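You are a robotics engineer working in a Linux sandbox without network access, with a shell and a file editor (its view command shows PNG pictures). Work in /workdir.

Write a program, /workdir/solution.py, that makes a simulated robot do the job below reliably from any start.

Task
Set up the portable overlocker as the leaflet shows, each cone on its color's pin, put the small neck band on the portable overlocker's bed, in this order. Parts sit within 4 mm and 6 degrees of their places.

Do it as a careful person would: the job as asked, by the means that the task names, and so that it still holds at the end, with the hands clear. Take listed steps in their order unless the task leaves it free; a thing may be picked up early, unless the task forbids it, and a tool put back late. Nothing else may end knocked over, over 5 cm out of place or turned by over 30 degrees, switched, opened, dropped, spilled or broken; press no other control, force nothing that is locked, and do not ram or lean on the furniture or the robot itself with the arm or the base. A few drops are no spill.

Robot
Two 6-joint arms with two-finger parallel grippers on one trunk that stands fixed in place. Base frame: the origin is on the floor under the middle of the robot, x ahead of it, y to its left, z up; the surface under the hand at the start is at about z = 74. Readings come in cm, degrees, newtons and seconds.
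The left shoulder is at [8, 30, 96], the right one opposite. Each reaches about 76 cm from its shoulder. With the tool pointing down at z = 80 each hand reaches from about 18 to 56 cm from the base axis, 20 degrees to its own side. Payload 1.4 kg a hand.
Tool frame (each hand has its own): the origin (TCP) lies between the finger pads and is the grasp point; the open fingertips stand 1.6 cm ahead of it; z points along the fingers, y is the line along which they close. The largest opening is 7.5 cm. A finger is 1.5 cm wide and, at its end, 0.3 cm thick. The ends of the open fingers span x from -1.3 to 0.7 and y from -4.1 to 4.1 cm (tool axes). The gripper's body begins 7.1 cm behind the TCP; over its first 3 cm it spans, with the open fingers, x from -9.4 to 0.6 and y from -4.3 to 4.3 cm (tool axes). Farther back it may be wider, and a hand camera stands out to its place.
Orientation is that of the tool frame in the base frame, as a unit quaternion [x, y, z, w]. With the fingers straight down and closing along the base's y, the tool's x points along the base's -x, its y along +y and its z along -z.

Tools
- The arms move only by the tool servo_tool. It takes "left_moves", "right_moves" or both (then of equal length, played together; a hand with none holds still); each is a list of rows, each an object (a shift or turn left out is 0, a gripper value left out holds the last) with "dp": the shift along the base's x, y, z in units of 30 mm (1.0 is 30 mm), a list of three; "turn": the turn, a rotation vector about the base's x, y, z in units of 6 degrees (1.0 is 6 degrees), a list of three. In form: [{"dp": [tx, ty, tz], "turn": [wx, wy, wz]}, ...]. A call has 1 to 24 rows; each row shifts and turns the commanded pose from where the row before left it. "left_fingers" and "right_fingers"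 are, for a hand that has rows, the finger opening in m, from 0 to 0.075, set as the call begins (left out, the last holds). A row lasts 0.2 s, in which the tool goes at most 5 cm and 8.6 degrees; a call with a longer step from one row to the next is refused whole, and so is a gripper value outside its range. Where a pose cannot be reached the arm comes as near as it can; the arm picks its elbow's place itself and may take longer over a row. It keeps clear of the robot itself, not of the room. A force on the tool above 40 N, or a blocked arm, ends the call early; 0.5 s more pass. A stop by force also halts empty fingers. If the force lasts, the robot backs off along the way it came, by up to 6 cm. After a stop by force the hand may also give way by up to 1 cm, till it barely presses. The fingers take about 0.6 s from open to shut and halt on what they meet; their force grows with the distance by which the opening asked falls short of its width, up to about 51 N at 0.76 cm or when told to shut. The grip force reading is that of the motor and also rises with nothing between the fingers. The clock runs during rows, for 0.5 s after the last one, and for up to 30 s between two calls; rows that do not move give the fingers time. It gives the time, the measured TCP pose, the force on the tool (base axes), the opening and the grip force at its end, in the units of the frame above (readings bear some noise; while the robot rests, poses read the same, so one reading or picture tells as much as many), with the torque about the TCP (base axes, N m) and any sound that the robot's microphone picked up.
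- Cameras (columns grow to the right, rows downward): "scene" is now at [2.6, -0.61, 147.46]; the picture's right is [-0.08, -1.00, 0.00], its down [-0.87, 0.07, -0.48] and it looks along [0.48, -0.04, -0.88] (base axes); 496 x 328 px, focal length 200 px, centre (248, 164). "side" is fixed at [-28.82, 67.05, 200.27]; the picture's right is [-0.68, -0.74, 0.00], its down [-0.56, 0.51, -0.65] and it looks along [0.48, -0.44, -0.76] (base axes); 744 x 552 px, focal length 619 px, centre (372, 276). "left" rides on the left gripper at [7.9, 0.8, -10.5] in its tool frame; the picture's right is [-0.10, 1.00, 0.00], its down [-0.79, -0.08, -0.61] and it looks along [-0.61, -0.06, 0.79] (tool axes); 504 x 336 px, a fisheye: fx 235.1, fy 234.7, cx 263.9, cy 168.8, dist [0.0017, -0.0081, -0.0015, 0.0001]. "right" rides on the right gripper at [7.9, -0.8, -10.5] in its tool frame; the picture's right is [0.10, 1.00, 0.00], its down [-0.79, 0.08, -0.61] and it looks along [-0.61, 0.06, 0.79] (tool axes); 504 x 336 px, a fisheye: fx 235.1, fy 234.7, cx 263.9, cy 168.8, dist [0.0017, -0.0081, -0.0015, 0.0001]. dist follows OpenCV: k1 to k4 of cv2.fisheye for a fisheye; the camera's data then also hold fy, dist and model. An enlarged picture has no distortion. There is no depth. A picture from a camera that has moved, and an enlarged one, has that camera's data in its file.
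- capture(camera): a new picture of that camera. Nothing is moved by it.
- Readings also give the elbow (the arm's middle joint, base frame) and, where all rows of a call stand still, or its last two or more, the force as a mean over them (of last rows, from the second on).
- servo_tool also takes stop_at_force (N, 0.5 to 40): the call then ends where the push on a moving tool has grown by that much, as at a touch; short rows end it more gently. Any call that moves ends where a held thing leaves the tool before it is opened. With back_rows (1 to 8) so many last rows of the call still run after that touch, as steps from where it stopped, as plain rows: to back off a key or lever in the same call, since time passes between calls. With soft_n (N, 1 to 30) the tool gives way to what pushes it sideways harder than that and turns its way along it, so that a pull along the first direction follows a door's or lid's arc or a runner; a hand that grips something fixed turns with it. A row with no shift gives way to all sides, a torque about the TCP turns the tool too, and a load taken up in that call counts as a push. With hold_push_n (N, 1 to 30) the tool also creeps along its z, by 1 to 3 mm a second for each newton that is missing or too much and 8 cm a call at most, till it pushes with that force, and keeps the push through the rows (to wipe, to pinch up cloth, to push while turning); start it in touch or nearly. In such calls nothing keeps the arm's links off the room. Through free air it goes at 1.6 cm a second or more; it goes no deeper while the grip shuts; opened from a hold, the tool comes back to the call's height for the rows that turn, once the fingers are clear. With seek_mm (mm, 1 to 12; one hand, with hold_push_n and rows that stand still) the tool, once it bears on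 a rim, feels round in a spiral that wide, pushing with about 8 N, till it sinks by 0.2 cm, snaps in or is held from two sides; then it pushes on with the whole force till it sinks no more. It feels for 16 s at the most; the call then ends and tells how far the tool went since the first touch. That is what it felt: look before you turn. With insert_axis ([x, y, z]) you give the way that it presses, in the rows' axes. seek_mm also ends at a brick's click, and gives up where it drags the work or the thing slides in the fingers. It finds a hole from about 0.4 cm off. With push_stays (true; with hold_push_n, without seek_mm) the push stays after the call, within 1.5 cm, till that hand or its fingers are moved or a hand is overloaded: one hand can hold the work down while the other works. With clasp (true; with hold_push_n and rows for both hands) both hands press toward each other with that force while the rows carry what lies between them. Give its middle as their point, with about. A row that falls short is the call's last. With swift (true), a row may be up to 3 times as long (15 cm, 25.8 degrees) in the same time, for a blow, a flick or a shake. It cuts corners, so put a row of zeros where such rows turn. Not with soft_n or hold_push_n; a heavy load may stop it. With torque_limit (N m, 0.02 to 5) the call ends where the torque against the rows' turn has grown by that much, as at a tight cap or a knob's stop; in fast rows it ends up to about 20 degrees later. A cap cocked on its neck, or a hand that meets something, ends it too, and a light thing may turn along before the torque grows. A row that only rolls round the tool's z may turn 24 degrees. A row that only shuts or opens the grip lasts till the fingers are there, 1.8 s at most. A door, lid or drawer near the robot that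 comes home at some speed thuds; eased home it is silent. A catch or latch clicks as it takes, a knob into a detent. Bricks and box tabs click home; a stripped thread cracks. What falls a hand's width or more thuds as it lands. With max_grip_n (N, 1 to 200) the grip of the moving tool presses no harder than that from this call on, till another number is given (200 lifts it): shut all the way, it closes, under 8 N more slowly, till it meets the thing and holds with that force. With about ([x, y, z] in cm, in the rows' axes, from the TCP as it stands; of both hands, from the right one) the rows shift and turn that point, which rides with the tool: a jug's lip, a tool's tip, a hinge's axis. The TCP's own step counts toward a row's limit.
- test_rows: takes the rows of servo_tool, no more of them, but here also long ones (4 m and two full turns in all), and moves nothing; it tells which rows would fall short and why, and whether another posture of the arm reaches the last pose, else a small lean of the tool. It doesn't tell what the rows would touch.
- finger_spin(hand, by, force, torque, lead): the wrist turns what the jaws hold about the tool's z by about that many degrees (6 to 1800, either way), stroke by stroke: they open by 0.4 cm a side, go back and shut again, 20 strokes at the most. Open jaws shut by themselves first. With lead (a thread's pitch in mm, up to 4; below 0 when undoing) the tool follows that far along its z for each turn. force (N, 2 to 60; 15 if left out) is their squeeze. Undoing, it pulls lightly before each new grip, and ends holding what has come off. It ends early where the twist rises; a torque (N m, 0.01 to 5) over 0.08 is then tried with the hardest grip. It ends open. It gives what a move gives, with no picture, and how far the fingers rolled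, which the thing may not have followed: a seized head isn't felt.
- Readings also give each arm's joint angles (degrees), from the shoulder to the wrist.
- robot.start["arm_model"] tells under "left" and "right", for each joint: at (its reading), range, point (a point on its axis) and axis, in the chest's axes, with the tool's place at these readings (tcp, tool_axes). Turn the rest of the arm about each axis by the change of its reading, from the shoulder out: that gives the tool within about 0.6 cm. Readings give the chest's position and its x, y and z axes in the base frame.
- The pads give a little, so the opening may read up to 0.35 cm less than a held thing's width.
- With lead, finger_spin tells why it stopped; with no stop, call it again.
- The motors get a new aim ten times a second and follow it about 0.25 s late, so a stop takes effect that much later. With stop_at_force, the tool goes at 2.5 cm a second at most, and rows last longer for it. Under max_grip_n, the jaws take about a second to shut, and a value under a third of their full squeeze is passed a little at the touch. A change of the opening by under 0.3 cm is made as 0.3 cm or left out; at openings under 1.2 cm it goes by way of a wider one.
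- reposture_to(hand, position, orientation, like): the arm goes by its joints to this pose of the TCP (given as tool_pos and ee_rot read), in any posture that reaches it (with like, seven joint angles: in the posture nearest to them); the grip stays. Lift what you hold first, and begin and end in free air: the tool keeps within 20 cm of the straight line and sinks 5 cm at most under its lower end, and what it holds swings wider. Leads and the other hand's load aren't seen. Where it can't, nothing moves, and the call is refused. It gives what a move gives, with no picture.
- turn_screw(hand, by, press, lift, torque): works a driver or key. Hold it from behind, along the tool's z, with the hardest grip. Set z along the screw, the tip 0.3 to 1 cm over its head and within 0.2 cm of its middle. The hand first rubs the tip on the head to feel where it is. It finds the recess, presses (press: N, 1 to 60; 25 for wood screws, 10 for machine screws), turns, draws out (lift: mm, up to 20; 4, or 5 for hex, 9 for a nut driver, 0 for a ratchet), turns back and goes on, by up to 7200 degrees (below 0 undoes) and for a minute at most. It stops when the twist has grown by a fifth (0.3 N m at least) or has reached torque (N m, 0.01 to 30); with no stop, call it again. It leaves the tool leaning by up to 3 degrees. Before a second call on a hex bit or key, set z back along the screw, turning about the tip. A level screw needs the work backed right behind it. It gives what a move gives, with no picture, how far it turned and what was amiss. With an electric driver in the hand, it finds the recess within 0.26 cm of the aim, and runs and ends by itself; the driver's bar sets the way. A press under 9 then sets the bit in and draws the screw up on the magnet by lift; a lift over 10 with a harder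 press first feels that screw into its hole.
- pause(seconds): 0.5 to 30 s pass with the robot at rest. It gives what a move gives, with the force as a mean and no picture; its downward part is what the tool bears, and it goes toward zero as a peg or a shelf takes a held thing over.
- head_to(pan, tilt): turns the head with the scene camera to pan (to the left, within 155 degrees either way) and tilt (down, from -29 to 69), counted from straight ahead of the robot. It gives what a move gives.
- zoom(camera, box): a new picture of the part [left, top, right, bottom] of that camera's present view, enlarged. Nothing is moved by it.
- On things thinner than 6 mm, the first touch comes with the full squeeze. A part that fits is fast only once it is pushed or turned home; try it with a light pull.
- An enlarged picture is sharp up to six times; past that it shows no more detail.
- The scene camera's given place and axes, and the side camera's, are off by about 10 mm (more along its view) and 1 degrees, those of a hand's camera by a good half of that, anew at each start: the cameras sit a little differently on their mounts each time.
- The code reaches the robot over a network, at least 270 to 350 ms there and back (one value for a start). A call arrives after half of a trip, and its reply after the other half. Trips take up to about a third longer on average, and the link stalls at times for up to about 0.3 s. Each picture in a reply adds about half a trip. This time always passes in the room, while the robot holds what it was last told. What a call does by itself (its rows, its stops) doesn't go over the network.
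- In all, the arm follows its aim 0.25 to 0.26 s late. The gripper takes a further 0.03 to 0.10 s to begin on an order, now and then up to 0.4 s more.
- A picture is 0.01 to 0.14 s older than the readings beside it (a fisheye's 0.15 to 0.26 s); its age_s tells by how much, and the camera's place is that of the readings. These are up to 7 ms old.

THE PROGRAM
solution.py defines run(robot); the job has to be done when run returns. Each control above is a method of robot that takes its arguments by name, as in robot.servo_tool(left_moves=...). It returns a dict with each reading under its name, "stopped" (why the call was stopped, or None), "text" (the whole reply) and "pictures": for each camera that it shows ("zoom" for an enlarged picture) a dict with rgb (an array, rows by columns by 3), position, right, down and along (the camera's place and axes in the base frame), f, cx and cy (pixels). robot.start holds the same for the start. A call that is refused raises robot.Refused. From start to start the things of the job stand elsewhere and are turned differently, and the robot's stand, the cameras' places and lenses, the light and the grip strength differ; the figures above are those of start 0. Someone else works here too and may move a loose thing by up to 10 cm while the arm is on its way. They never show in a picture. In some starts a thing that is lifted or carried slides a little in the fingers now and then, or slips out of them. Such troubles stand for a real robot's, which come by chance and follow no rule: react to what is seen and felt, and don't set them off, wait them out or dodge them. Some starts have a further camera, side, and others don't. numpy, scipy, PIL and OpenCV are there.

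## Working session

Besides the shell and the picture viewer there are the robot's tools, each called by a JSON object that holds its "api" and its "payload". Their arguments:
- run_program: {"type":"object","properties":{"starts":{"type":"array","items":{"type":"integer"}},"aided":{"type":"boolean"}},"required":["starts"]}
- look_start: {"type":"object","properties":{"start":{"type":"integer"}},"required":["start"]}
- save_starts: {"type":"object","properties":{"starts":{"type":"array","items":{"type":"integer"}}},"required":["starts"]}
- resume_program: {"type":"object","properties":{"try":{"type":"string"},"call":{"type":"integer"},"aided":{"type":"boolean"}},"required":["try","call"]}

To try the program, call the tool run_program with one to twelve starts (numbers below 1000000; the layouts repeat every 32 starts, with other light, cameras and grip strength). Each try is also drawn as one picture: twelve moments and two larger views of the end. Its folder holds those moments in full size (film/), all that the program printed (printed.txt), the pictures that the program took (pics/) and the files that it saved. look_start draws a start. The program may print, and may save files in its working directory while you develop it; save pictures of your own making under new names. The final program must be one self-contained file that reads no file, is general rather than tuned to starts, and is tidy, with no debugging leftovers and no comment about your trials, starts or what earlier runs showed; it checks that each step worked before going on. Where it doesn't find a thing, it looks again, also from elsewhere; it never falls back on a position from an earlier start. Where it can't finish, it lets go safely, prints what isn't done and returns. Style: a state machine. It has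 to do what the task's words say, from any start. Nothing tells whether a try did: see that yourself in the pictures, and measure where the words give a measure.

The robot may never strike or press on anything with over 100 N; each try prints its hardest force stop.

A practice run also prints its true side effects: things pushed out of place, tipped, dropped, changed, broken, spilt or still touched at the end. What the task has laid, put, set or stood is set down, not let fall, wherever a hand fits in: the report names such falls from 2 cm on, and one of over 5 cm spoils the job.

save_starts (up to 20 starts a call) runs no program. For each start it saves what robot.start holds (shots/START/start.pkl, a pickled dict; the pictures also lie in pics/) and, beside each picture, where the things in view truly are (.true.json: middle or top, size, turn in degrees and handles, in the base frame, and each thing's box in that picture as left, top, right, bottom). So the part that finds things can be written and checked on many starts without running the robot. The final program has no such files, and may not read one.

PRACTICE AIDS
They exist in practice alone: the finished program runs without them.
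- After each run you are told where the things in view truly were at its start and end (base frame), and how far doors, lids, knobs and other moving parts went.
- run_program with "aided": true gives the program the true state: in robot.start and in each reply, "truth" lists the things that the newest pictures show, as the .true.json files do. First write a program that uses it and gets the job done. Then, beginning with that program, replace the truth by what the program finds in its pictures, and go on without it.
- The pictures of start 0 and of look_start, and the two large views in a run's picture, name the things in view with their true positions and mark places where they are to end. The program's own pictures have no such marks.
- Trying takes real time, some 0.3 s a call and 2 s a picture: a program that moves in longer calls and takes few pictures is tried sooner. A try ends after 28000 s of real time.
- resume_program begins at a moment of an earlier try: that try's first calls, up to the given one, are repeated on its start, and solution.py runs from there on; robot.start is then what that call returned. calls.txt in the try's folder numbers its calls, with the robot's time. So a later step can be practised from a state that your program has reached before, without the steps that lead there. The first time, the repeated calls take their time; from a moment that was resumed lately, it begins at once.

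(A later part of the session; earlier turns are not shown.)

View /workdir/tmp/a.png

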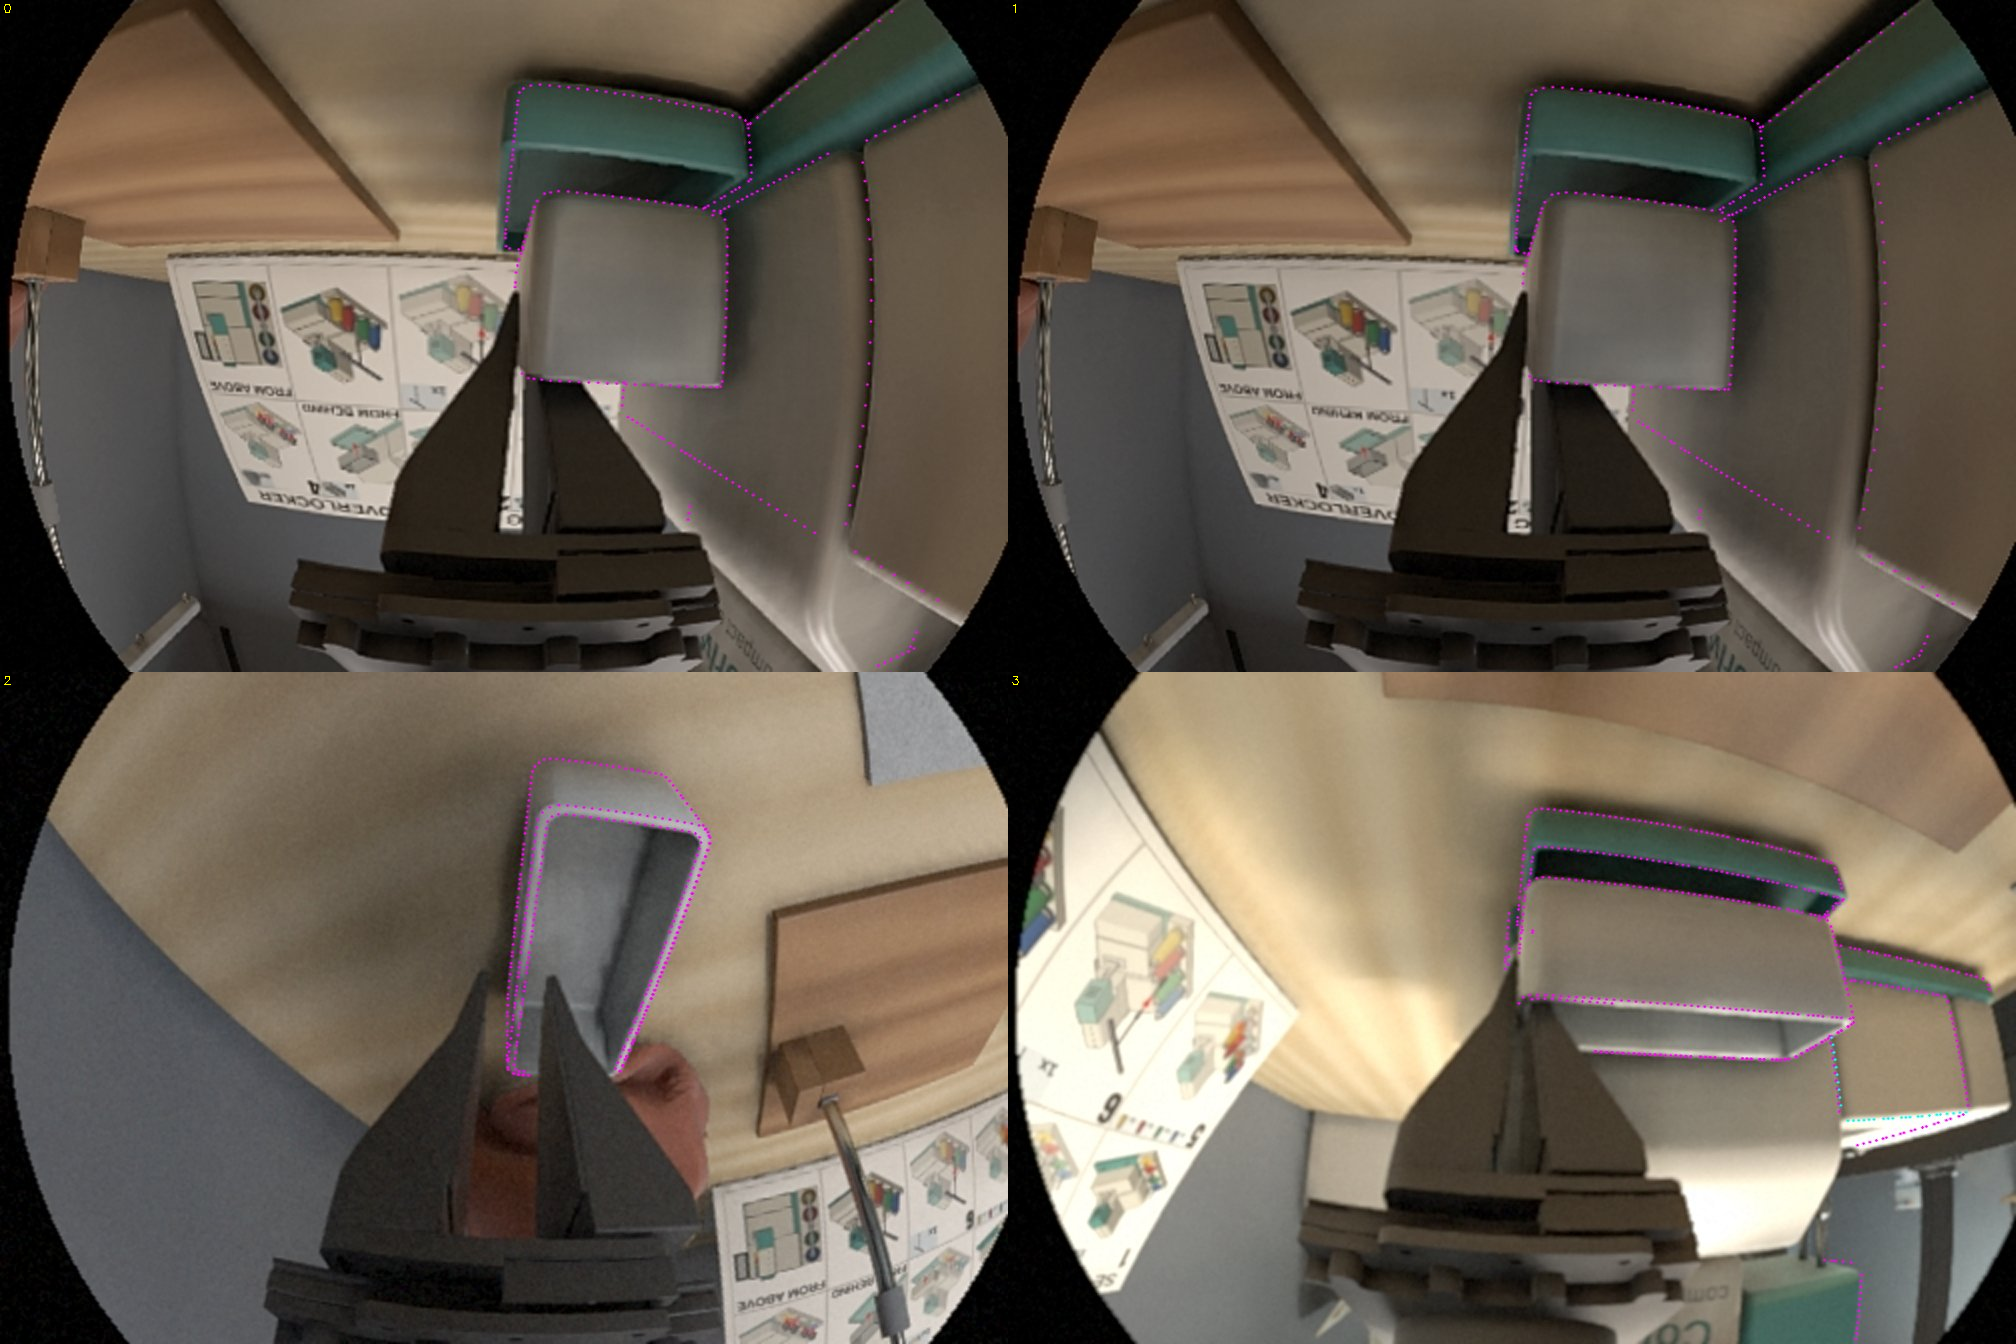

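```bash
cd /workdir && wc -l src/*.py && cat src/a_math.py src/b_shapes.py
```

```text
    99 src/a_math.py
   260 src/b_shapes.py
   267 src/c_vision.py
    80 src/d_models.py
   157 src/e_arm.py
   104 src/f_parts.py
   288 src/g_plan.py
   162 src/h_survey.py
   186 src/i_robot.py
   289 src/j_bench.py
   186 src/k_skills.py
   244 src/l_job.py
  2322 total
from copy import copy
from enum import Enum
from functools import lru_cache
from itertools import product

import cv2
import numpy as np
from scipy.spatial import ConvexHull
from scipy.spatial.distance import cdist
from scipy.spatial.transform import Rotation

X, Y, Z = np.eye(3)


# --------------------------------------------------------------------------- poses (cm, degrees)

def unit(v):
    v = np.asarray(v, float)
    return v / np.maximum(np.linalg.norm(v, axis=-1, keepdims=True), 1e-9)


def norm(v):
    return float(np.linalg.norm(v))


def wrap(angle, period=360.0):
    return (angle + period / 2) % period - period / 2


def spin(vector):
    """Rotation matrix of a rotation vector in degrees."""
    return cv2.Rodrigues(np.radians(np.asarray(vector, float)))[0]


def spins(vectors):
    return Rotation.from_rotvec(vectors, degrees=True).as_matrix()


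def spin_of(matrix):
    return np.degrees(Rotation.from_matrix(matrix).as_rotvec())


def spin_onto(a, b):
    """The shortest rotation that takes direction a to direction b."""
    a, b = unit(a), unit(b)
    axis = np.cross(a, b)
    return spin(unit(axis) * np.degrees(np.arctan2(norm(axis), a @ b)))


def angle_between(a, b):
    return float(np.degrees(np.arccos(np.clip(unit(a) @ unit(b), -1, 1))))


def heading(v):
    return float(np.degrees(np.arctan2(v[1], v[0])))


class Pose:
    """A rigid transform: p is its origin, the columns of R are its axes."""

    def __init__(self, p=(0, 0, 0), R=None):
        self.p = np.array(p, float)
        self.R = np.eye(3) if R is None else np.array(R, float)

    def __matmul__(self, other):
        return Pose(self.p + self.R @ other.p, self.R @ other.R)

    def __call__(self, points):
        return np.asarray(points, float) @ self.R.T + self.p

    def local(self, points):
        return (np.asarray(points, float) - self.p) @ self.R

    def inv(self):
        return Pose(-self.R.T @ self.p, self.R.T)

    def shifted(self, by):
        return Pose(self.p + by, self.R)

    def moved(self, twist, pivot=None):
        """Shifted by twist[:3] and turned by twist[3:] about the pivot, both in outer axes."""
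        pivot = self.p if pivot is None else pivot
        turn = spin(twist[3:])
        return Pose(pivot + turn @ (self.p - pivot) + twist[:3], turn @ self.R)

    def twist_to(self, other):
        return np.r_[other.p - self.p, spin_of(other.R @ self.R.T)]

    @property
    def yaw(self):
        return heading(self.R[:, 0])

    @property
    def tilt(self):
        return angle_between(self.R[:, 2], Z)


def upright(p, yaw=0.0):
    return Pose(p, spin(Z * yaw))


# --------------------------------------------------------------------------- shapes

class Shape:
    """A solid with a distance function and the outline that it shows to an eye.

    An outline has one row per sample: point, tangent, outward normal and weight; the samples lie a step apart.
    The solid fills the convex hulls of its pieces and lies between the corners low and high.
    """

    def __init__(self, colour=None, weight=0.0, step=0.0, solid=True):
        self.colour, self.weight, self.step, self.solid = colour, weight, step, solid

    def crossed(self, points, rays, enter, leave):
        """Which rays pass through the solid between these depths."""
        depth = enter[:, None] + (leave - enter)[:, None] * midpoints(12)
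        probes = points[:, None] + depth[..., None] * rays[:, None]
        return self.distance(probes.reshape(-1, 3)).reshape(len(points), -1).min(1) < -0.03


def outline_rows(points, tangents, normals, weights):
    rows = np.empty((len(points), 10))
    rows[:, 0:3], rows[:, 3:6], rows[:, 6:9], rows[:, 9] = points, tangents, normals, weights
    return rows


def midpoints(count):
    return (np.arange(count) + 0.5) / count


class Box(Shape):
    """A box with rounded edges; its inner edges count with the weight crease."""

    def __init__(self, xs, ys, zs, radius=0.0, colour=None, weight=1.0, crease=0.0, foot=0.3, step=0.35):
        super().__init__(colour, weight, step)
        self.low, self.high = np.sort(np.array([xs, ys, zs], float), axis=1).T
        self.centre, self.radius, self.crease = (self.low + self.high) / 2, radius, crease
        self.core = np.maximum((self.high - self.low) / 2 - radius, 0)
        rows = []
        for a, b, c in ((0, 1, 2), (1, 2, 0), (2, 0, 1)):
            for sb, sc in ((1, 1), (1, -1), (-1, 1), (-1, -1)):
                along, u, v = np.eye(3)[a], sb * np.eye(3)[b], sc * np.eye(3)[c]
                count = max(int(round(2 * self.core[a] / step)), 1)
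                spine = self.centre + (u + v) * self.core + np.outer(2 * midpoints(count) - 1, along * self.core)
                share = foot if (u + v)[2] < 0 else 1.0
                rows.append(np.c_[spine, np.tile(np.r_[along, u, v, share], (count, 1))])
        self.edges = np.vstack(rows)
        self.pieces = [np.array(list(product(*zip(self.low, self.high))))]

    def distance(self, points):
        d = np.abs(points - self.centre) - self.core
        out = np.maximum(d, 0)
        inner = np.minimum(np.maximum(np.maximum(d[:, 0], d[:, 1]), d[:, 2]), 0)
        return np.sqrt(np.einsum('ij,ij->i', out, out)) + inner - self.radius

    def outline(self, eye):
        spine, along, u, v, share = np.split(self.edges, [3, 6, 9, 12], axis=1)
        a, b = ((eye - spine) * u).sum(1), ((eye - spine) * v).sum(1)
        front_a, front_b = a > self.radius, b > self.radius
        graze = np.arccos(np.clip(self.radius / np.maximum(np.hypot(a, b), 1e-6), 0, 1))
        angle = np.arctan2(b, a) + np.where(front_a, graze, -graze)
        angle = np.where(front_a != front_b, angle, np.pi / 4)
        normals = np.cos(angle)[:, None] * u + np.sin(angle)[:, None] * v
        weights = np.where(front_a != front_b, 1.0, np.where(front_a, -self.crease, 0.0))
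        return outline_rows(spine + self.radius * normals, along, normals, weights * share[:, 0] * self.weight)


def rounded_rim(core, radius, step):
    """Points round a rounded rectangle, and the outward direction at each."""
    angle = 2 * np.pi * midpoints(4 * max(int(round(np.pi / 2 * radius / step)), 1 if core.any() else 3))
    radial = np.c_[np.cos(angle), np.sin(angle), 0 * angle]
    centres = np.sign(radial) * core
    for out, along in ((X, Y), (-X, Y), (Y, X), (-Y, X)):
        count = int(round(2 * core @ along / step))
        centres = np.vstack([centres, out * core + np.outer(2 * midpoints(count) - 1, along * core)])
        radial = np.vstack([radial, np.tile(out, (count, 1))])
    return centres + radius * radial, radial


class Lathe(Shape):
    """An upright body of revolution; profile is (radius, height) from the foot up.

    With a core, the axis is a rectangle of these half sizes, which makes a prism with rounded corners.
    """

    def __init__(self, x, y, profile, colour=None, weight=1.0, crease=0.0, foot=1.0, step=0.2, core=(0, 0)):
        super().__init__(colour, weight, step)
        self.axis, self.crease, self.foot = np.array([x, y, 0.0]), crease, foot
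        self.profile, self.core = np.array(profile, float), np.r_[core, 0.0]
        slope = np.diff(self.profile, axis=0)
        self.normals = np.vstack([[0, -1], unit(slope[:, ::-1] * [1, -1]), [0, 1]])
        self.rims = [rounded_rim(self.core, r, step) for r, _ in self.profile]
        reach = self.core + self.profile[:, 0].max() * (X + Y)
        self.low, self.high = self.axis - reach + self.profile[0, 1] * Z, self.axis + reach + self.profile[-1, 1] * Z
        self.pieces = [np.vstack([self.axis + points + z * Z for (points, _), z in zip(self.rims, self.profile[:, 1])])]

    def distance(self, points):
        (x, y, _), z = np.maximum(np.abs(points - self.axis) - self.core, 0).T, points[:, 2]
        side = np.hypot(x, y) - np.interp(z, self.profile[:, 1], self.profile[:, 0])
        ends = np.maximum(self.low[2] - z, z - self.high[2])
        return np.hypot(np.maximum(side, 0), np.maximum(ends, 0)) + np.minimum(np.maximum(side, ends), 0)

    def flanks(self, eye, corner):
        """The lines along which the eye's rays graze the surface round one corner of the core."""
        eye = eye - corner
        for start, end, (nr, nz) in zip(self.profile, self.profile[1:], self.normals[1:]):
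            if nr < 0.3:
                continue
            r, z = (start + np.outer(midpoints(max(int(round(norm(end - start) / self.step)), 1)), end - start)).T
            cosine = (nr * r[0] + nz * (z[0] - eye[2])) / (nr * max(np.hypot(eye[0], eye[1]), 1e-6))
            for sign in (1, -1):
                angle = np.arctan2(eye[1], eye[0]) + sign * np.arccos(np.clip(cosine, -1, 1))
                radial = np.array([np.cos(angle), np.sin(angle), 0])
                yield outline_rows(corner + np.outer(r, radial) + np.outer(z, Z), nr * Z - nz * radial,
                                   nr * radial + nz * Z, float(abs(cosine) < 1 and min(radial * corner) >= 0))

    def outline(self, eye):
        eye = eye - self.axis
        rows = []
        for k, (points, radial) in enumerate(self.rims):
            points = points + self.profile[k, 1] * Z
            below, above = (n[0] * radial + n[1] * Z for n in self.normals[k:k + 2])
            sees_below, sees_above = ((eye - points) * below).sum(1) > 0, ((eye - points) * above).sum(1) > 0
            bend = np.linalg.det(self.normals[k:k + 2])
            weights = np.where(sees_below != sees_above, float(bend > 0), -self.crease * sees_below * (bend > 0.7))
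            rows.append(outline_rows(points, radial[:, [1, 0, 2]] * [-1, 1, 0], unit(below + above),
                                     weights * (self.foot if k == 0 else 1.0)))
        for corner in sorted({(x * self.core[0], y * self.core[1], 0) for x in (1, -1) for y in (1, -1)}):
            rows += self.flanks(eye, np.array(corner))
        rows = np.vstack(rows)
        rows[:, :3] += self.axis
        rows[:, 9] *= self.weight
        return rows


class Patch(Shape):
    """The edge of a level area: a rectangle of half sizes core, grown by a radius.

    It shows from the side that facing tells. Its colour lies within it, or without if it is the mouth of a hollow.
    """

    def __init__(self, x, y, z, radius, colour, weight=1.0, core=(0, 0), facing=1, mouth=False, step=0.2):
        super().__init__(colour, weight, step, solid=False)
        points, radial = rounded_rim(np.r_[core, 0.0], radius, step)
        self.rows = outline_rows(points + [x, y, z], np.cross(Z, radial), -radial if mouth else radial, weight)
        self.facing, self.least = facing, 0.4 if mouth else 0.12

    def outline(self, eye):
        rows = self.rows.copy()
        rows[:, 9] *= self.facing * unit(eye - rows[:, :3])[:, 2] > self.least
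        return rows


class Wire(Shape):
    """A line of outline whose outer side is known."""

    def __init__(self, corners, outward, colour, weight=1.0, step=0.25):
        super().__init__(colour, weight, step, solid=False)
        corners = np.array(corners, float)
        self.rows = np.vstack([
            outline_rows(a + np.outer(midpoints(max(int(round(norm(b - a) / step)), 1)), b - a), unit(b - a), outward, weight)
            for a, b in zip(corners, corners[1:])])

    def outline(self, eye):
        return self.rows.copy()


class Hull(Shape):
    """The convex hull of some corners, grown by a margin."""

    def __init__(self, corners, margin=0.0):
        super().__init__()
        corners = np.array(corners, float)
        self.planes = np.unique(ConvexHull(corners).equations.round(5), axis=0) - [0, 0, 0, margin]
        self.low, self.high, self.pieces = corners.min(0) - margin, corners.max(0) + margin, [corners]

    def distance(self, points):
        return (points @ self.planes[:, :3].T + self.planes[:, 3]).max(1)

    def crossed(self, points, rays, enter, leave):
        height, rate = points @ self.planes[:, :3].T + self.planes[:, 3], rays @ self.planes[:, :3].T
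        depth = -height / np.where(np.abs(rate) < 1e-9, 1e-9, rate)
        first, last = np.where(rate < 0, depth, -np.inf).max(1), np.where(rate < 0, np.inf, depth).min(1)
        return np.maximum(first, enter) < np.minimum(last, leave) - 0.03


class Balls(Shape):
    def __init__(self, centres, radii):
        super().__init__()
        self.centres, self.radii = centres, radii
        self.low, self.high = (centres - radii[:, None]).min(0), (centres + radii[:, None]).max(0)
        self.pieces = centres[:, None] + 1.05 * radii[:, None, None] * unit(list(product((-1, 0, 1), repeat=3)))

    def distance(self, points):
        return (cdist(points, self.centres) - self.radii).min(1)

    def crossed(self, points, rays, enter, leave):
        apart = self.centres - points[:, None]
        depth = np.clip(np.einsum('nmk,nk->nm', apart, rays), enter[:, None], leave[:, None])
        return (np.linalg.norm(apart - depth[..., None] * rays[:, None], axis=2) < self.radii).any(1)


def near_box(points, low, high, reach):
    """Indices of the points that lie within their reach of the box."""
    gap = np.maximum(low - points, points - high)
    return np.flatnonzero(np.maximum(np.maximum(gap[:, 0], gap[:, 1]), gap[:, 2]) < reach)


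class Body:
    """Shapes that move together."""

    def __init__(self, shapes, pose=None):
        self.shapes, self.pose = shapes, pose or Pose()
        self.solids = [s for s in shapes if s.solid]

    def at(self, pose):
        return Body(self.shapes, pose)

    def bounds(self):
        return np.min([s.low for s in self.solids], 0), np.max([s.high for s in self.solids], 0)

    def limit(self, points, distances):
        """Lowers each of the distances to that of its point from the body."""
        local = self.pose.local(points)
        close = near_box(local, *self.bounds(), distances)
        if len(close):
            local, best = local[close], distances[close]
            for shape in self.solids:
                chosen = near_box(local, shape.low, shape.high, best)
                if len(chosen):
                    best[chosen] = np.minimum(best[chosen], shape.distance(local[chosen]))
            distances[close] = best

    def hides(self, points, eye):
        """Which of the points lie behind the body or in it, seen from the eye."""
        points, eye = self.pose.local(points), self.pose.local(eye)
        lengths = np.linalg.norm(eye - points, axis=1)
        rays = (eye - points) / lengths[:, None]
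        inverse = 1 / np.where(np.abs(rays) < 1e-9, 1e-9, rays)
        hidden = np.zeros(len(points), bool)
        for shape in self.solids:
            a, b = (shape.low - points) * inverse, (shape.high - points) * inverse
            enter, leave = np.maximum(np.minimum(a, b).max(1), 0), np.minimum(np.maximum(a, b).min(1), lengths)
            test = np.flatnonzero((enter < leave) & ~hidden)
            if len(test):
                hidden[test] = shape.crossed(points[test], rays[test], enter[test], leave[test])
        return hidden

    def outline(self, eye):
        """Outline rows in the outer frame, with tangents a step long, and the colour within each."""
        local = self.pose.local(eye)
        drawn = [s for s in self.shapes if s.weight]
        parts = [s.outline(local) for s in drawn]
        counts, rows = [len(p) for p in parts], np.vstack(parts)
        colours = np.repeat([COLOUR_NAMES.index(s.colour) for s in drawn], counts)
        rows[:, 3:6] *= np.repeat([s.step for s in drawn], counts)[:, None]
        rows[:, :9] = (rows[:, :9].reshape(-1, 3) @ self.pose.R.T).reshape(-1, 9)
        rows[:, :3] += self.pose.p
        return rows, colours
```

```bash
cd /workdir && cat src/c_vision.py src/d_models.py
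```

```text
# --------------------------------------------------------------------------- pictures

CONE_COLOURS = ('blue', 'green', 'red', 'yellow')
COLOUR_NAMES = CONE_COLOURS + ('teal', 'white', 'grey', 'dark', 'metal', 'lit')
HUES = {  # hue, its half range and the least saturation
    'blue': (218, 18, 0.36), 'green': (137, 20, 0.28), 'red': (356, 12, 0.36), 'yellow': (50, 11, 0.52),
    'teal': (178, 19, 0.22), 'wood': (37, 18, 0.15)}


def ramp(value, zero, one):
    return np.clip((value - zero) / (one - zero), 0, 1)


CLIPPED = 248


def white_in(rgb):
    """The colour of well-lit white in a picture that shows some."""
    pixels = np.asarray(rgb)[::2, ::2].reshape(-1, 3) + 1.0
    least = pixels.min(1)
    low, high = np.percentile(least, [95, 99])
    white = np.median(pixels[(least >= low) & (least <= high)], 0)
    for _ in range(3):
        shade = pixels / white
        plain = pixels[(np.ptp(shade, axis=1) < 0.13 * shade.max(1)) & (shade.min(1) > 0.6) & (pixels.max(1) < CLIPPED)]
        if len(plain) > 100:
            cast = np.median(plain / plain.mean(1, keepdims=True), 0)
            white = cast * white.min() / cast.min()
    return white


def round_kernel(radius):
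    return cv2.getStructuringElement(cv2.MORPH_ELLIPSE, (2 * radius + 1,) * 2)


class Picture:
    """A camera picture with its place in the room and its white-balanced colour classes."""

    def __init__(self, data, white=None):
        self.rgb = np.asarray(data['rgb'])
        self.f = np.array([data['f'], data.get('fy', data['f'])], float)
        self.c = np.array([data['cx'], data['cy']], float) - 0.5
        self.dist = data.get('dist')
        u, _, v = np.linalg.svd(np.array([data['right'], data['down'], data['along']], float).T)
        self.given = self.pose = Pose(data['position'], u @ v)
        self.image = cv2.GaussianBlur(self.rgb.astype(np.float32), (0, 0), 0.6)
        self.free = np.ones(self.rgb.shape[:2], np.uint8)
        self.free[:2], self.free[-2:], self.free[:, :2], self.free[:, -2:] = 0, 0, 0, 0
        if self.dist is not None:
            rows, columns = np.indices(self.free.shape)
            self.free[np.hypot(columns - self.c[0], rows - self.c[1]) > 1.06 * self.f[0]] = 0
        self.white = np.asarray(white_in(self.rgb) if white is None else white, np.float32)
        self.hue, self.saturation, self.value = cv2.split(cv2.cvtColor((self.image + 2) / self.white, cv2.COLOR_RGB2HSV))
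        self.blockers, self.classes = [], {}

    def colour(self, name, blur=0.0):
        """How much each pixel looks like the colour, from 0 to 1."""
        if (name, blur) not in self.classes:
            if blur:
                share = cv2.GaussianBlur(self.colour(name), (0, 0), blur)
            elif name in HUES:
                hue, spread, least = HUES[name]
                share = (ramp(np.abs(wrap(self.hue - hue)), spread + 4, spread - 4)
                         * ramp(self.saturation, least - 0.07, least + 0.07) * ramp(self.value, 0.1, 0.2))
            elif name == 'white':
                share = ramp(self.saturation, 0.32, 0.2) * ramp(self.value, 0.36, 0.6) * (1 - self.colour('wood'))
            elif name == 'grey':
                cold = ramp(np.abs(wrap(self.hue - 215)), 70, 40)
                bright = ramp(self.value - 0.2 * cold * ramp(self.saturation, 0.02, 0.08), 0.75, 0.9)
                share = (ramp(self.saturation - 0.1 * cold, 0.28, 0.16) * ramp(self.value, 0.08, 0.22)
                         * (1 - 0.6 * bright) * (1 - self.colour('wood')))
            elif name == 'dark':
                share = ramp(self.value, 0.5, 0.28) * ramp(self.saturation * self.value, 0.2, 0.1)
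            elif name == 'lit':
                share = ramp(self.value / cv2.GaussianBlur(self.value, (0, 0), 3), 0.98, 1.07)
            else:
                share = np.full_like(self.hue, 0.5)
            self.classes[name, blur] = share.astype(np.float32)
        return self.classes[name, blur]

    def bend(self, angle):
        k, square = self.dist, angle * angle
        return 1 + square * (k[0] + square * (k[1] + square * (k[2] + square * k[3])))

    def project(self, points):
        local = self.pose.local(points)
        if self.dist is None:
            return local[..., :2] / np.maximum(local[..., 2:], 0.05) * self.f + self.c
        radius = np.maximum(np.hypot(local[..., 0], local[..., 1]), 1e-9)
        angle = np.minimum(np.arctan2(radius, local[..., 2]), 1.6)
        return local[..., :2] * (angle * self.bend(angle) / radius)[..., None] * self.f + self.c

    def rays(self, pixels):
        flat = (np.asarray(pixels, float) - self.c) / self.f
        if self.dist is None:
            return unit(np.concatenate([flat, np.ones_like(flat[..., :1])], -1)) @ self.pose.R.T
        angle = radius = np.maximum(np.linalg.norm(flat, axis=-1, keepdims=True), 1e-9)
        for _ in range(4):
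            angle = radius / self.bend(angle)
        return np.concatenate([flat / radius * np.sin(angle), np.cos(angle)], -1) @ self.pose.R.T

    def on_level(self, pixels, z):
        """Where the pixels' rays meet the level plane at height z."""
        rays = self.rays(pixels)
        return self.pose.p + rays * ((z - self.pose.p[2]) / np.minimum(rays[..., 2:], -1e-3))

    @staticmethod
    def sample(image, pixels):
        pixels = np.clip(pixels, -9, 9999).astype(np.float32)
        flat = pixels.reshape(-1, 1, 2) if pixels.ndim != 3 else pixels
        return cv2.remap(image, flat, None, cv2.INTER_LINEAR).reshape(pixels.shape[:-1] + image.shape[2:])

    def shows(self, pixels):
        return self.sample(self.free, pixels) > 0 if len(pixels) else np.zeros(0, bool)

    def silhouette(self, body, margin=0):
        """A mask of the pixels that the body covers."""
        mask = np.zeros_like(self.free)
        for piece in (piece for shape in body.solids for piece in shape.pieces):
            points = body.pose(piece)
            points = points[self.pose.local(points)[:, 2] > 0.5]
            if len(points) > 2:
                hull = cv2.convexHull((8 * np.clip(self.project(points), -4000, 4000)).round().astype(np.int32))
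                cv2.fillConvexPoly(mask, hull, 1, shift=3)
        return cv2.dilate(mask, round_kernel(margin)) > 0


# --------------------------------------------------------------------------- fitting models to pictures

class Edges:
    """The outline samples of a body that a picture should show."""

    def __init__(self, picture, body, others, pivot):
        eye = picture.pose.p
        rows, colours = body.outline(eye)
        keep = np.flatnonzero(rows[:, 9])
        pixels = picture.project(rows[keep, :3])
        lengths = np.linalg.norm(picture.project(rows[keep, :3] + rows[keep, 3:6]) - pixels, axis=1) * picture.shows(pixels)
        keep = keep[np.diff(np.cumsum(np.r_[0.5, np.minimum(lengths / SAMPLE_SPACING, 1)]).astype(int)) > 0]
        for blocker in [body, *others, *picture.blockers]:
            if len(keep):
                keep = keep[~blocker.hides(rows[keep, :3] + 0.04 * rows[keep, 6:9], eye)]
        self.picture, self.index, self.colours = picture, keep, colours[keep]
        self.points, self.weights, self.crease = rows[keep, :3], np.abs(rows[keep, 9]), rows[keep, 9] < 0
        self.pixels = picture.project(self.points)
        slopes = np.stack([picture.project(self.points + 0.01 * a) - self.pixels for a in np.eye(3)], -1) / 0.01
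        along = unit(np.einsum('nij,nj->ni', slopes, rows[keep, 3:6]))
        across = along[:, ::-1] * [1, -1]
        self.normals = across * np.where(np.einsum('ni,nij,nj->n', across, slopes, rows[keep, 6:9]) < 0, -1, 1)[:, None]
        turns = np.radians(np.cross((self.points - pivot)[:, None], slopes))
        self.motion = np.concatenate([slopes, turns], -1)
        self.motion_across = np.einsum('ni,nij->nj', self.normals, self.motion)

    def __len__(self):
        return len(self.index)

    def shares(self, pixels, blur=0.0, chosen=None):
        """How much each sample's pixels look like the colour that should lie within it."""
        colours = self.colours if chosen is None else self.colours[chosen]
        result = np.zeros(pixels.shape[:2], np.float32)
        for k in np.unique(colours):
            result[colours == k] = Picture.sample(self.picture.colour(COLOUR_NAMES[k], blur), pixels[colours == k])
        return result

    def contrast(self, twists, width):
        """For each twist of the body: how well its colour lies within the outline and not outside."""
        chosen = np.flatnonzero(~self.crease)
        chosen = chosen[::len(chosen) // 350 + 1]
        if not len(chosen):
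            return np.zeros(len(twists))
        pixels = self.pixels[chosen, None] + (self.motion[chosen] @ twists.T).transpose(0, 2, 1)
        step, blur = width * self.normals[chosen, None], round(0.6 * width)
        difference = self.shares(pixels - step, blur, chosen) - self.shares(pixels + step, blur, chosen)
        return self.weights[chosen] @ (difference * self.picture.shows(pixels)) * len(self) / len(chosen)

    def measure(self, reach):
        """Each sample's offset to the best edge within reach pixels, and how clear that edge is."""
        offsets = np.arange(-reach - 2.5, reach + 2.6, 0.5)
        pixels = self.pixels[:, None] + offsets[None, :, None] * self.normals[:, None]
        along = (self.normals[:, ::-1] * [1, -1])[:, None]
        profile = sum(Picture.sample(self.picture.image, pixels + k * along) for k in (-0.8, 0, 0.8)) / 3
        slope = np.linalg.norm(profile[:, 6:-4] - profile[:, 4:-6], axis=2) / self.picture.white.mean()
        before, after = np.roll(slope, 1, axis=1), np.roll(slope, -1, axis=1)
        share = self.shares(pixels)
        fitting = (0.12 + 0.88 * share[:, 1:-9]) * (1 - 0.7 * share[:, 9:-1] * share[:, 1:-9])
        fitting[self.crease] = 0.6
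        clear = ((slope > before) & (slope >= after)) * ramp(slope, 0.015, 0.13) * fitting
        clear[:, [0, -1]] = 0
        offsets = offsets[5:-5]
        rows, best = np.arange(len(self)), (clear * np.exp(-0.7 * (offsets / reach) ** 2)).argmax(1)
        a, b, c = before[rows, best], slope[rows, best], after[rows, best]
        return offsets[best] + np.clip(0.25 * (a - c) / np.minimum(a - 2 * b + c, -1e-9), -0.3, 0.3), clear[rows, best]


class Fit:
    """A body's fitted pose, the information that the pictures gave on it, and how much outline agreed."""

    def __init__(self, pose, information, agreed, expected, surprise):
        self.pose, self.information, self.agreed = pose, information, agreed
        self.quality = agreed / max(expected, 1.0)
        self.merit = self.quality - 0.004 * surprise


def spread(shift, turn):
    """Covariance of a twist from its standard deviations (one number or three each)."""
    return np.diag(np.r_[np.broadcast_to(shift, 3), np.broadcast_to(turn, 3)] ** 2)


def turned(covariance, R):
    """A twist covariance that is given in the axes R, in outer axes."""
    both = np.kron(np.eye(2), R)
    return both @ covariance @ both.T


def search_pose(body, pictures, covariance, others, pivot):
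    """Annealed random search for the twist under which the body's colours fill its outline."""
    generator, root = np.random.default_rng(0), np.linalg.cholesky(covariance)
    best, pose = np.zeros(6), body.pose
    for scale in (1.4, 0.8, 0.45, 0.25, 0.14, 0.08):
        here = pivot + (root @ best)[:3]
        views = [v for v in (Edges(p, body.at(pose), others, here) for p in pictures) if len(v)]
        if not views:
            break
        steps = np.vstack([np.zeros(6), scale * generator.standard_normal((700, 6))])
        blurs = [scale * np.median(np.linalg.norm(v.motion_across @ root, axis=1)) for v in views]
        scores = sum(v.contrast(steps @ root.T, np.clip(0.45 * b, 1.5, 7)) for v, b in zip(views, blurs))
        scores = scores - 0.004 * sum(v.weights.sum() for v in views) * ((best + steps) ** 2).sum(1)
        best = best + steps[np.argsort(-scores)[:4]].mean(0)
        pose = body.pose.moved(root @ best, pivot)
        if max(blurs) < 1.5:
            break
    return pose


def refined(body, pose, pictures, covariance, others, pivot):
    """The fit to the nearest edges, starting from this pose."""
    anchor, prior = body.pose.local(pivot), np.linalg.inv(covariance)
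    for reach in (6, 4, 3, 2):
        here = pose(anchor)
        views = [v for v in (Edges(p, body.at(pose), others, here) for p in pictures) if len(v)]
        if not views:
            return Fit(body.pose, np.zeros((6, 6)), 0.0, 0.0, 0.0)
        motion, weights = np.vstack([v.motion_across for v in views]), np.concatenate([v.weights for v in views])
        reach = min(reach, 2 + round(2 * np.sqrt(np.percentile((motion @ covariance * motion).sum(1), 80))))
        offsets, clear = (np.concatenate(x) for x in zip(*(v.measure(reach) for v in views)))
        away = np.r_[here - pivot, spin_of(pose.R @ body.pose.R.T)]
        step = np.zeros(6)
        for tolerance in np.linspace(0.6, 0.3, 4) * reach:
            trust = weights * clear / (1 + ((offsets - motion @ step) / tolerance) ** 2) ** 2
            information = (motion.T * trust) @ motion / EDGE_NOISE ** 2
            step = np.linalg.solve(information + prior, (motion.T * trust) @ offsets / EDGE_NOISE ** 2 - prior @ away)
        pose = pose.moved(step, here)
    agreed = weights @ ((np.abs(offsets - motion @ step) < 1.3) * ramp(clear, 0.1, 0.3))
    return Fit(pose, information, agreed, weights.sum(), (away + step) @ prior @ (away + step))


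def fit_pose(body, pictures, covariance, others=(), pivot=None, search=True):
    """Fits the body's outline to the pictures; its present pose and the covariance are the prior."""
    pivot = body.pose.p if pivot is None else pivot
    starts = [body.pose, search_pose(body, pictures, covariance, others, pivot)] if search else [body.pose]
    return max((refined(body, pose, pictures, covariance, others, pivot) for pose in starts), key=lambda fit: fit.merit)


SAMPLE_SPACING = 3.0  # pixels
EDGE_NOISE = 1.0  # pixels; more than one sample's scatter, since neighbours err together


# --------------------------------------------------------------------------- the things of the job

# The overlocker's frame lies on the table under the tree's socket, with x along the row of pins.
PINS = {'blue': 12.2, 'green': 5.2, 'red': -5.2, 'yellow': -12.2}
PLATE_TOP, PIN_TOP, SOCKET_TOP, BASE_TOP, BED_TOP = 3.5, 11.0, 6.7, 2.2, 9.5
MACHINE_MIDDLE, TRAY = np.array([0, -12, 5.0]), (9.66, -29.7)


def machine_shapes():
    shapes = [
        Box((-16.07, 15.8), (-4.65, 3.88), (0, PLATE_TOP), 0.27, 'white'),
        Box((-16.08, 16.0), (-26.95, -4.78), (0.5, 2.36), 0.4, 'teal', 0.7, foot=0.5),
        Box((-10.23, 0.97), (-26.45, -7.23), (BASE_TOP, BED_TOP), 0.27, 'white', crease=0.3),
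        Hull([(x, y, z) for x in (1, 15.8) for y, z in ((-16, 2), (-5, 2), (-5, 8), (-5.8, 10), (-8, 10.9), (-16, 10.9))]),
        Box((1.1, 15.86), (-26.65, -15.8), (BASE_TOP, BED_TOP), 0.3, 'white', 0.5, foot=0),
        Hull([(x, y, z) for x in (1, 16) for y, z in ((-26.6, 9), (-26, 11.2), (-24, 12.6), (-16, 12.6), (-16, 9))]),
        Box((4.1, 16.1), (-23.0, -15.8), (11, 25.6), 1.7, 'white', 0.3, foot=0),
        Box((-3.72, 4.14), (-22.96, -16.05), (16.7, 25.54), 0.6, 'teal', foot=1),
        Box((-2.6, 0.3), (-23.4, -17.8), (BED_TOP, 10.6), weight=0),
        Box((-1.8, 0.3), (-21.3, -17.8), (BED_TOP, 16.7), weight=0),
        Box((5, 15), (-24.6, -23), (20.5, 23.5), weight=0),
        Box((16, 17.9), (-23, -16), (9, 16), weight=0),
        Lathe(*TRAY, [(0.53, 0.8), (0.53, 2.15), (0.43, 2.25)], 'teal', foot=0.5, core=(5.44, 2.2)),
        Patch(*TRAY, 2.26, 0.26, 'lit', 0.4, (5.44, 2.2), mouth=True),
        Wire([(-9.9, -26.5, 2.35), (0.7, -26.5, 2.35)], unit(Z + 0.6 * Y), 'teal'),
        Wire([(1.4, -26.7, 2.35), (15.5, -26.7, 2.35)], unit(Z + 0.6 * Y), 'teal'),
        Box((-1.09, 1.09), (-1.09, 1.09), (PLATE_TOP, SOCKET_TOP), 0, 'grey', crease=0.5, step=0.2, foot=1),
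        Patch(0, 0, SOCKET_TOP, 0.05, 'dark', core=(0.5, 0.5))]
    for colour, x in PINS.items():
        shapes += [Patch(x, 0, PLATE_TOP, 3.28, colour, step=0.3),
                   Lathe(x, 0, [(0.29, PLATE_TOP), (0.29, PIN_TOP - 0.2), (0.15, PIN_TOP)], colour, foot=0, step=0.3)]
    return shapes + [Lathe(-13.15, y, [(0.3, BASE_TOP), (0.3, 3.6)], 'metal', 0.5, foot=0) for y in (-23, -11)]


def cone_shapes(colour):
    return [Lathe(0, 0, [(2.75, 1.05), (2.84, 1.55), (2.05, 9.8), (1.67, 10.39)], colour, foot=0.5),
            Lathe(0, 0, [(1.29, 10.39), (1.15, 11.3)], 'white', 0.6),
            Lathe(0, 0, [(2.33, 0), (2.3, 1.05)], 'white', 0.3),
            Patch(0, 0, 11.3, 0.84, 'dark', 0.6), Patch(0, 0, -0.01, 1.97, 'lit', facing=-1, mouth=True)]


def holder_shapes():
    return [Lathe(0, 0, [(2.39, 0), (2.39, 0.4)], 'grey', crease=0.7, foot=0.7),
            Lathe(0, 0, [(1.74, 0.4), (1.52, 3.0), (1.2, 3.4)], 'grey', crease=0.5, foot=0),
            Patch(0, 0, 3.4, 0.36, 'dark'), Patch(0, 0, 0.41, 1.75, 'lit', 0.6, mouth=True)]


def extension_shapes():
    return [Box((-9.6, 9.6), (-2.75, 2.75), (0, 7.3), 0.35, 'white', crease=0.3)]


def catcher_shapes():
    core = (4.92, 1.67)
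    shell = Lathe(0, 0, [(0.28, 0), (0.49, 0.09), (0.58, 0.3), (0.58, 4)], 'grey', core=core)
    shell.solid = False
    return [shell, Patch(0, 0, 4.01, 0.32, 'lit', 0.7, core, mouth=True), Patch(0, 0, 4.01, 0.56, 'lit', 0.5, core),
            Box((-5.1, 5.1), (-1.85, 1.85), (0, 0.25), weight=0),
            *(Box((-5.2, 5.2), (2.0 * s, 2.25 * s), (0.4, 4), weight=0) for s in (1, -1)),
            *(Box((5.25 * s, 5.5 * s), (-1.95, 1.95), (0.4, 4), weight=0) for s in (1, -1))]


def tree_shapes():
    return [Lathe(0, 0, [(0.01, 0), (0.1, 0.3)], 'metal', step=0.15, core=(0.38, 0.38)),
            Box((-0.49, 0.49), (-0.49, 0.49), (0.3, 3.4), 0.05, 'metal', foot=0, step=0.15),
            Lathe(0, 0, [(0.45, 3.4), (0.45, 13.9)], 'metal', 0.5, foot=0),
            Lathe(0, 0, [(0.74, 13.9), (0.74, 16.1)], 'grey'),
            Lathe(0, 0, [(0.3, 16.1), (0.3, 27.4)], 'metal', 0.3, foot=0),
            Box((-13.2, 13.2), (-0.7, 0.7), (27.4, 28.4), 0.25, 'white', foot=1),
            Box((-12.7, 12.7), (-0.1, 0.1), (26.4, 27.4), weight=0)]


def block_shapes():
    """The block that the tree stands in at first, in the tree's frame."""
    return [Box((-2, 2), (-2, 2), (0, 3.2), weight=0)]


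def band_shapes():
    return [Box((-8.2, 8.2), (-3.3, 3.3), (0, 0.22), 0, 'grey', foot=1)]
```

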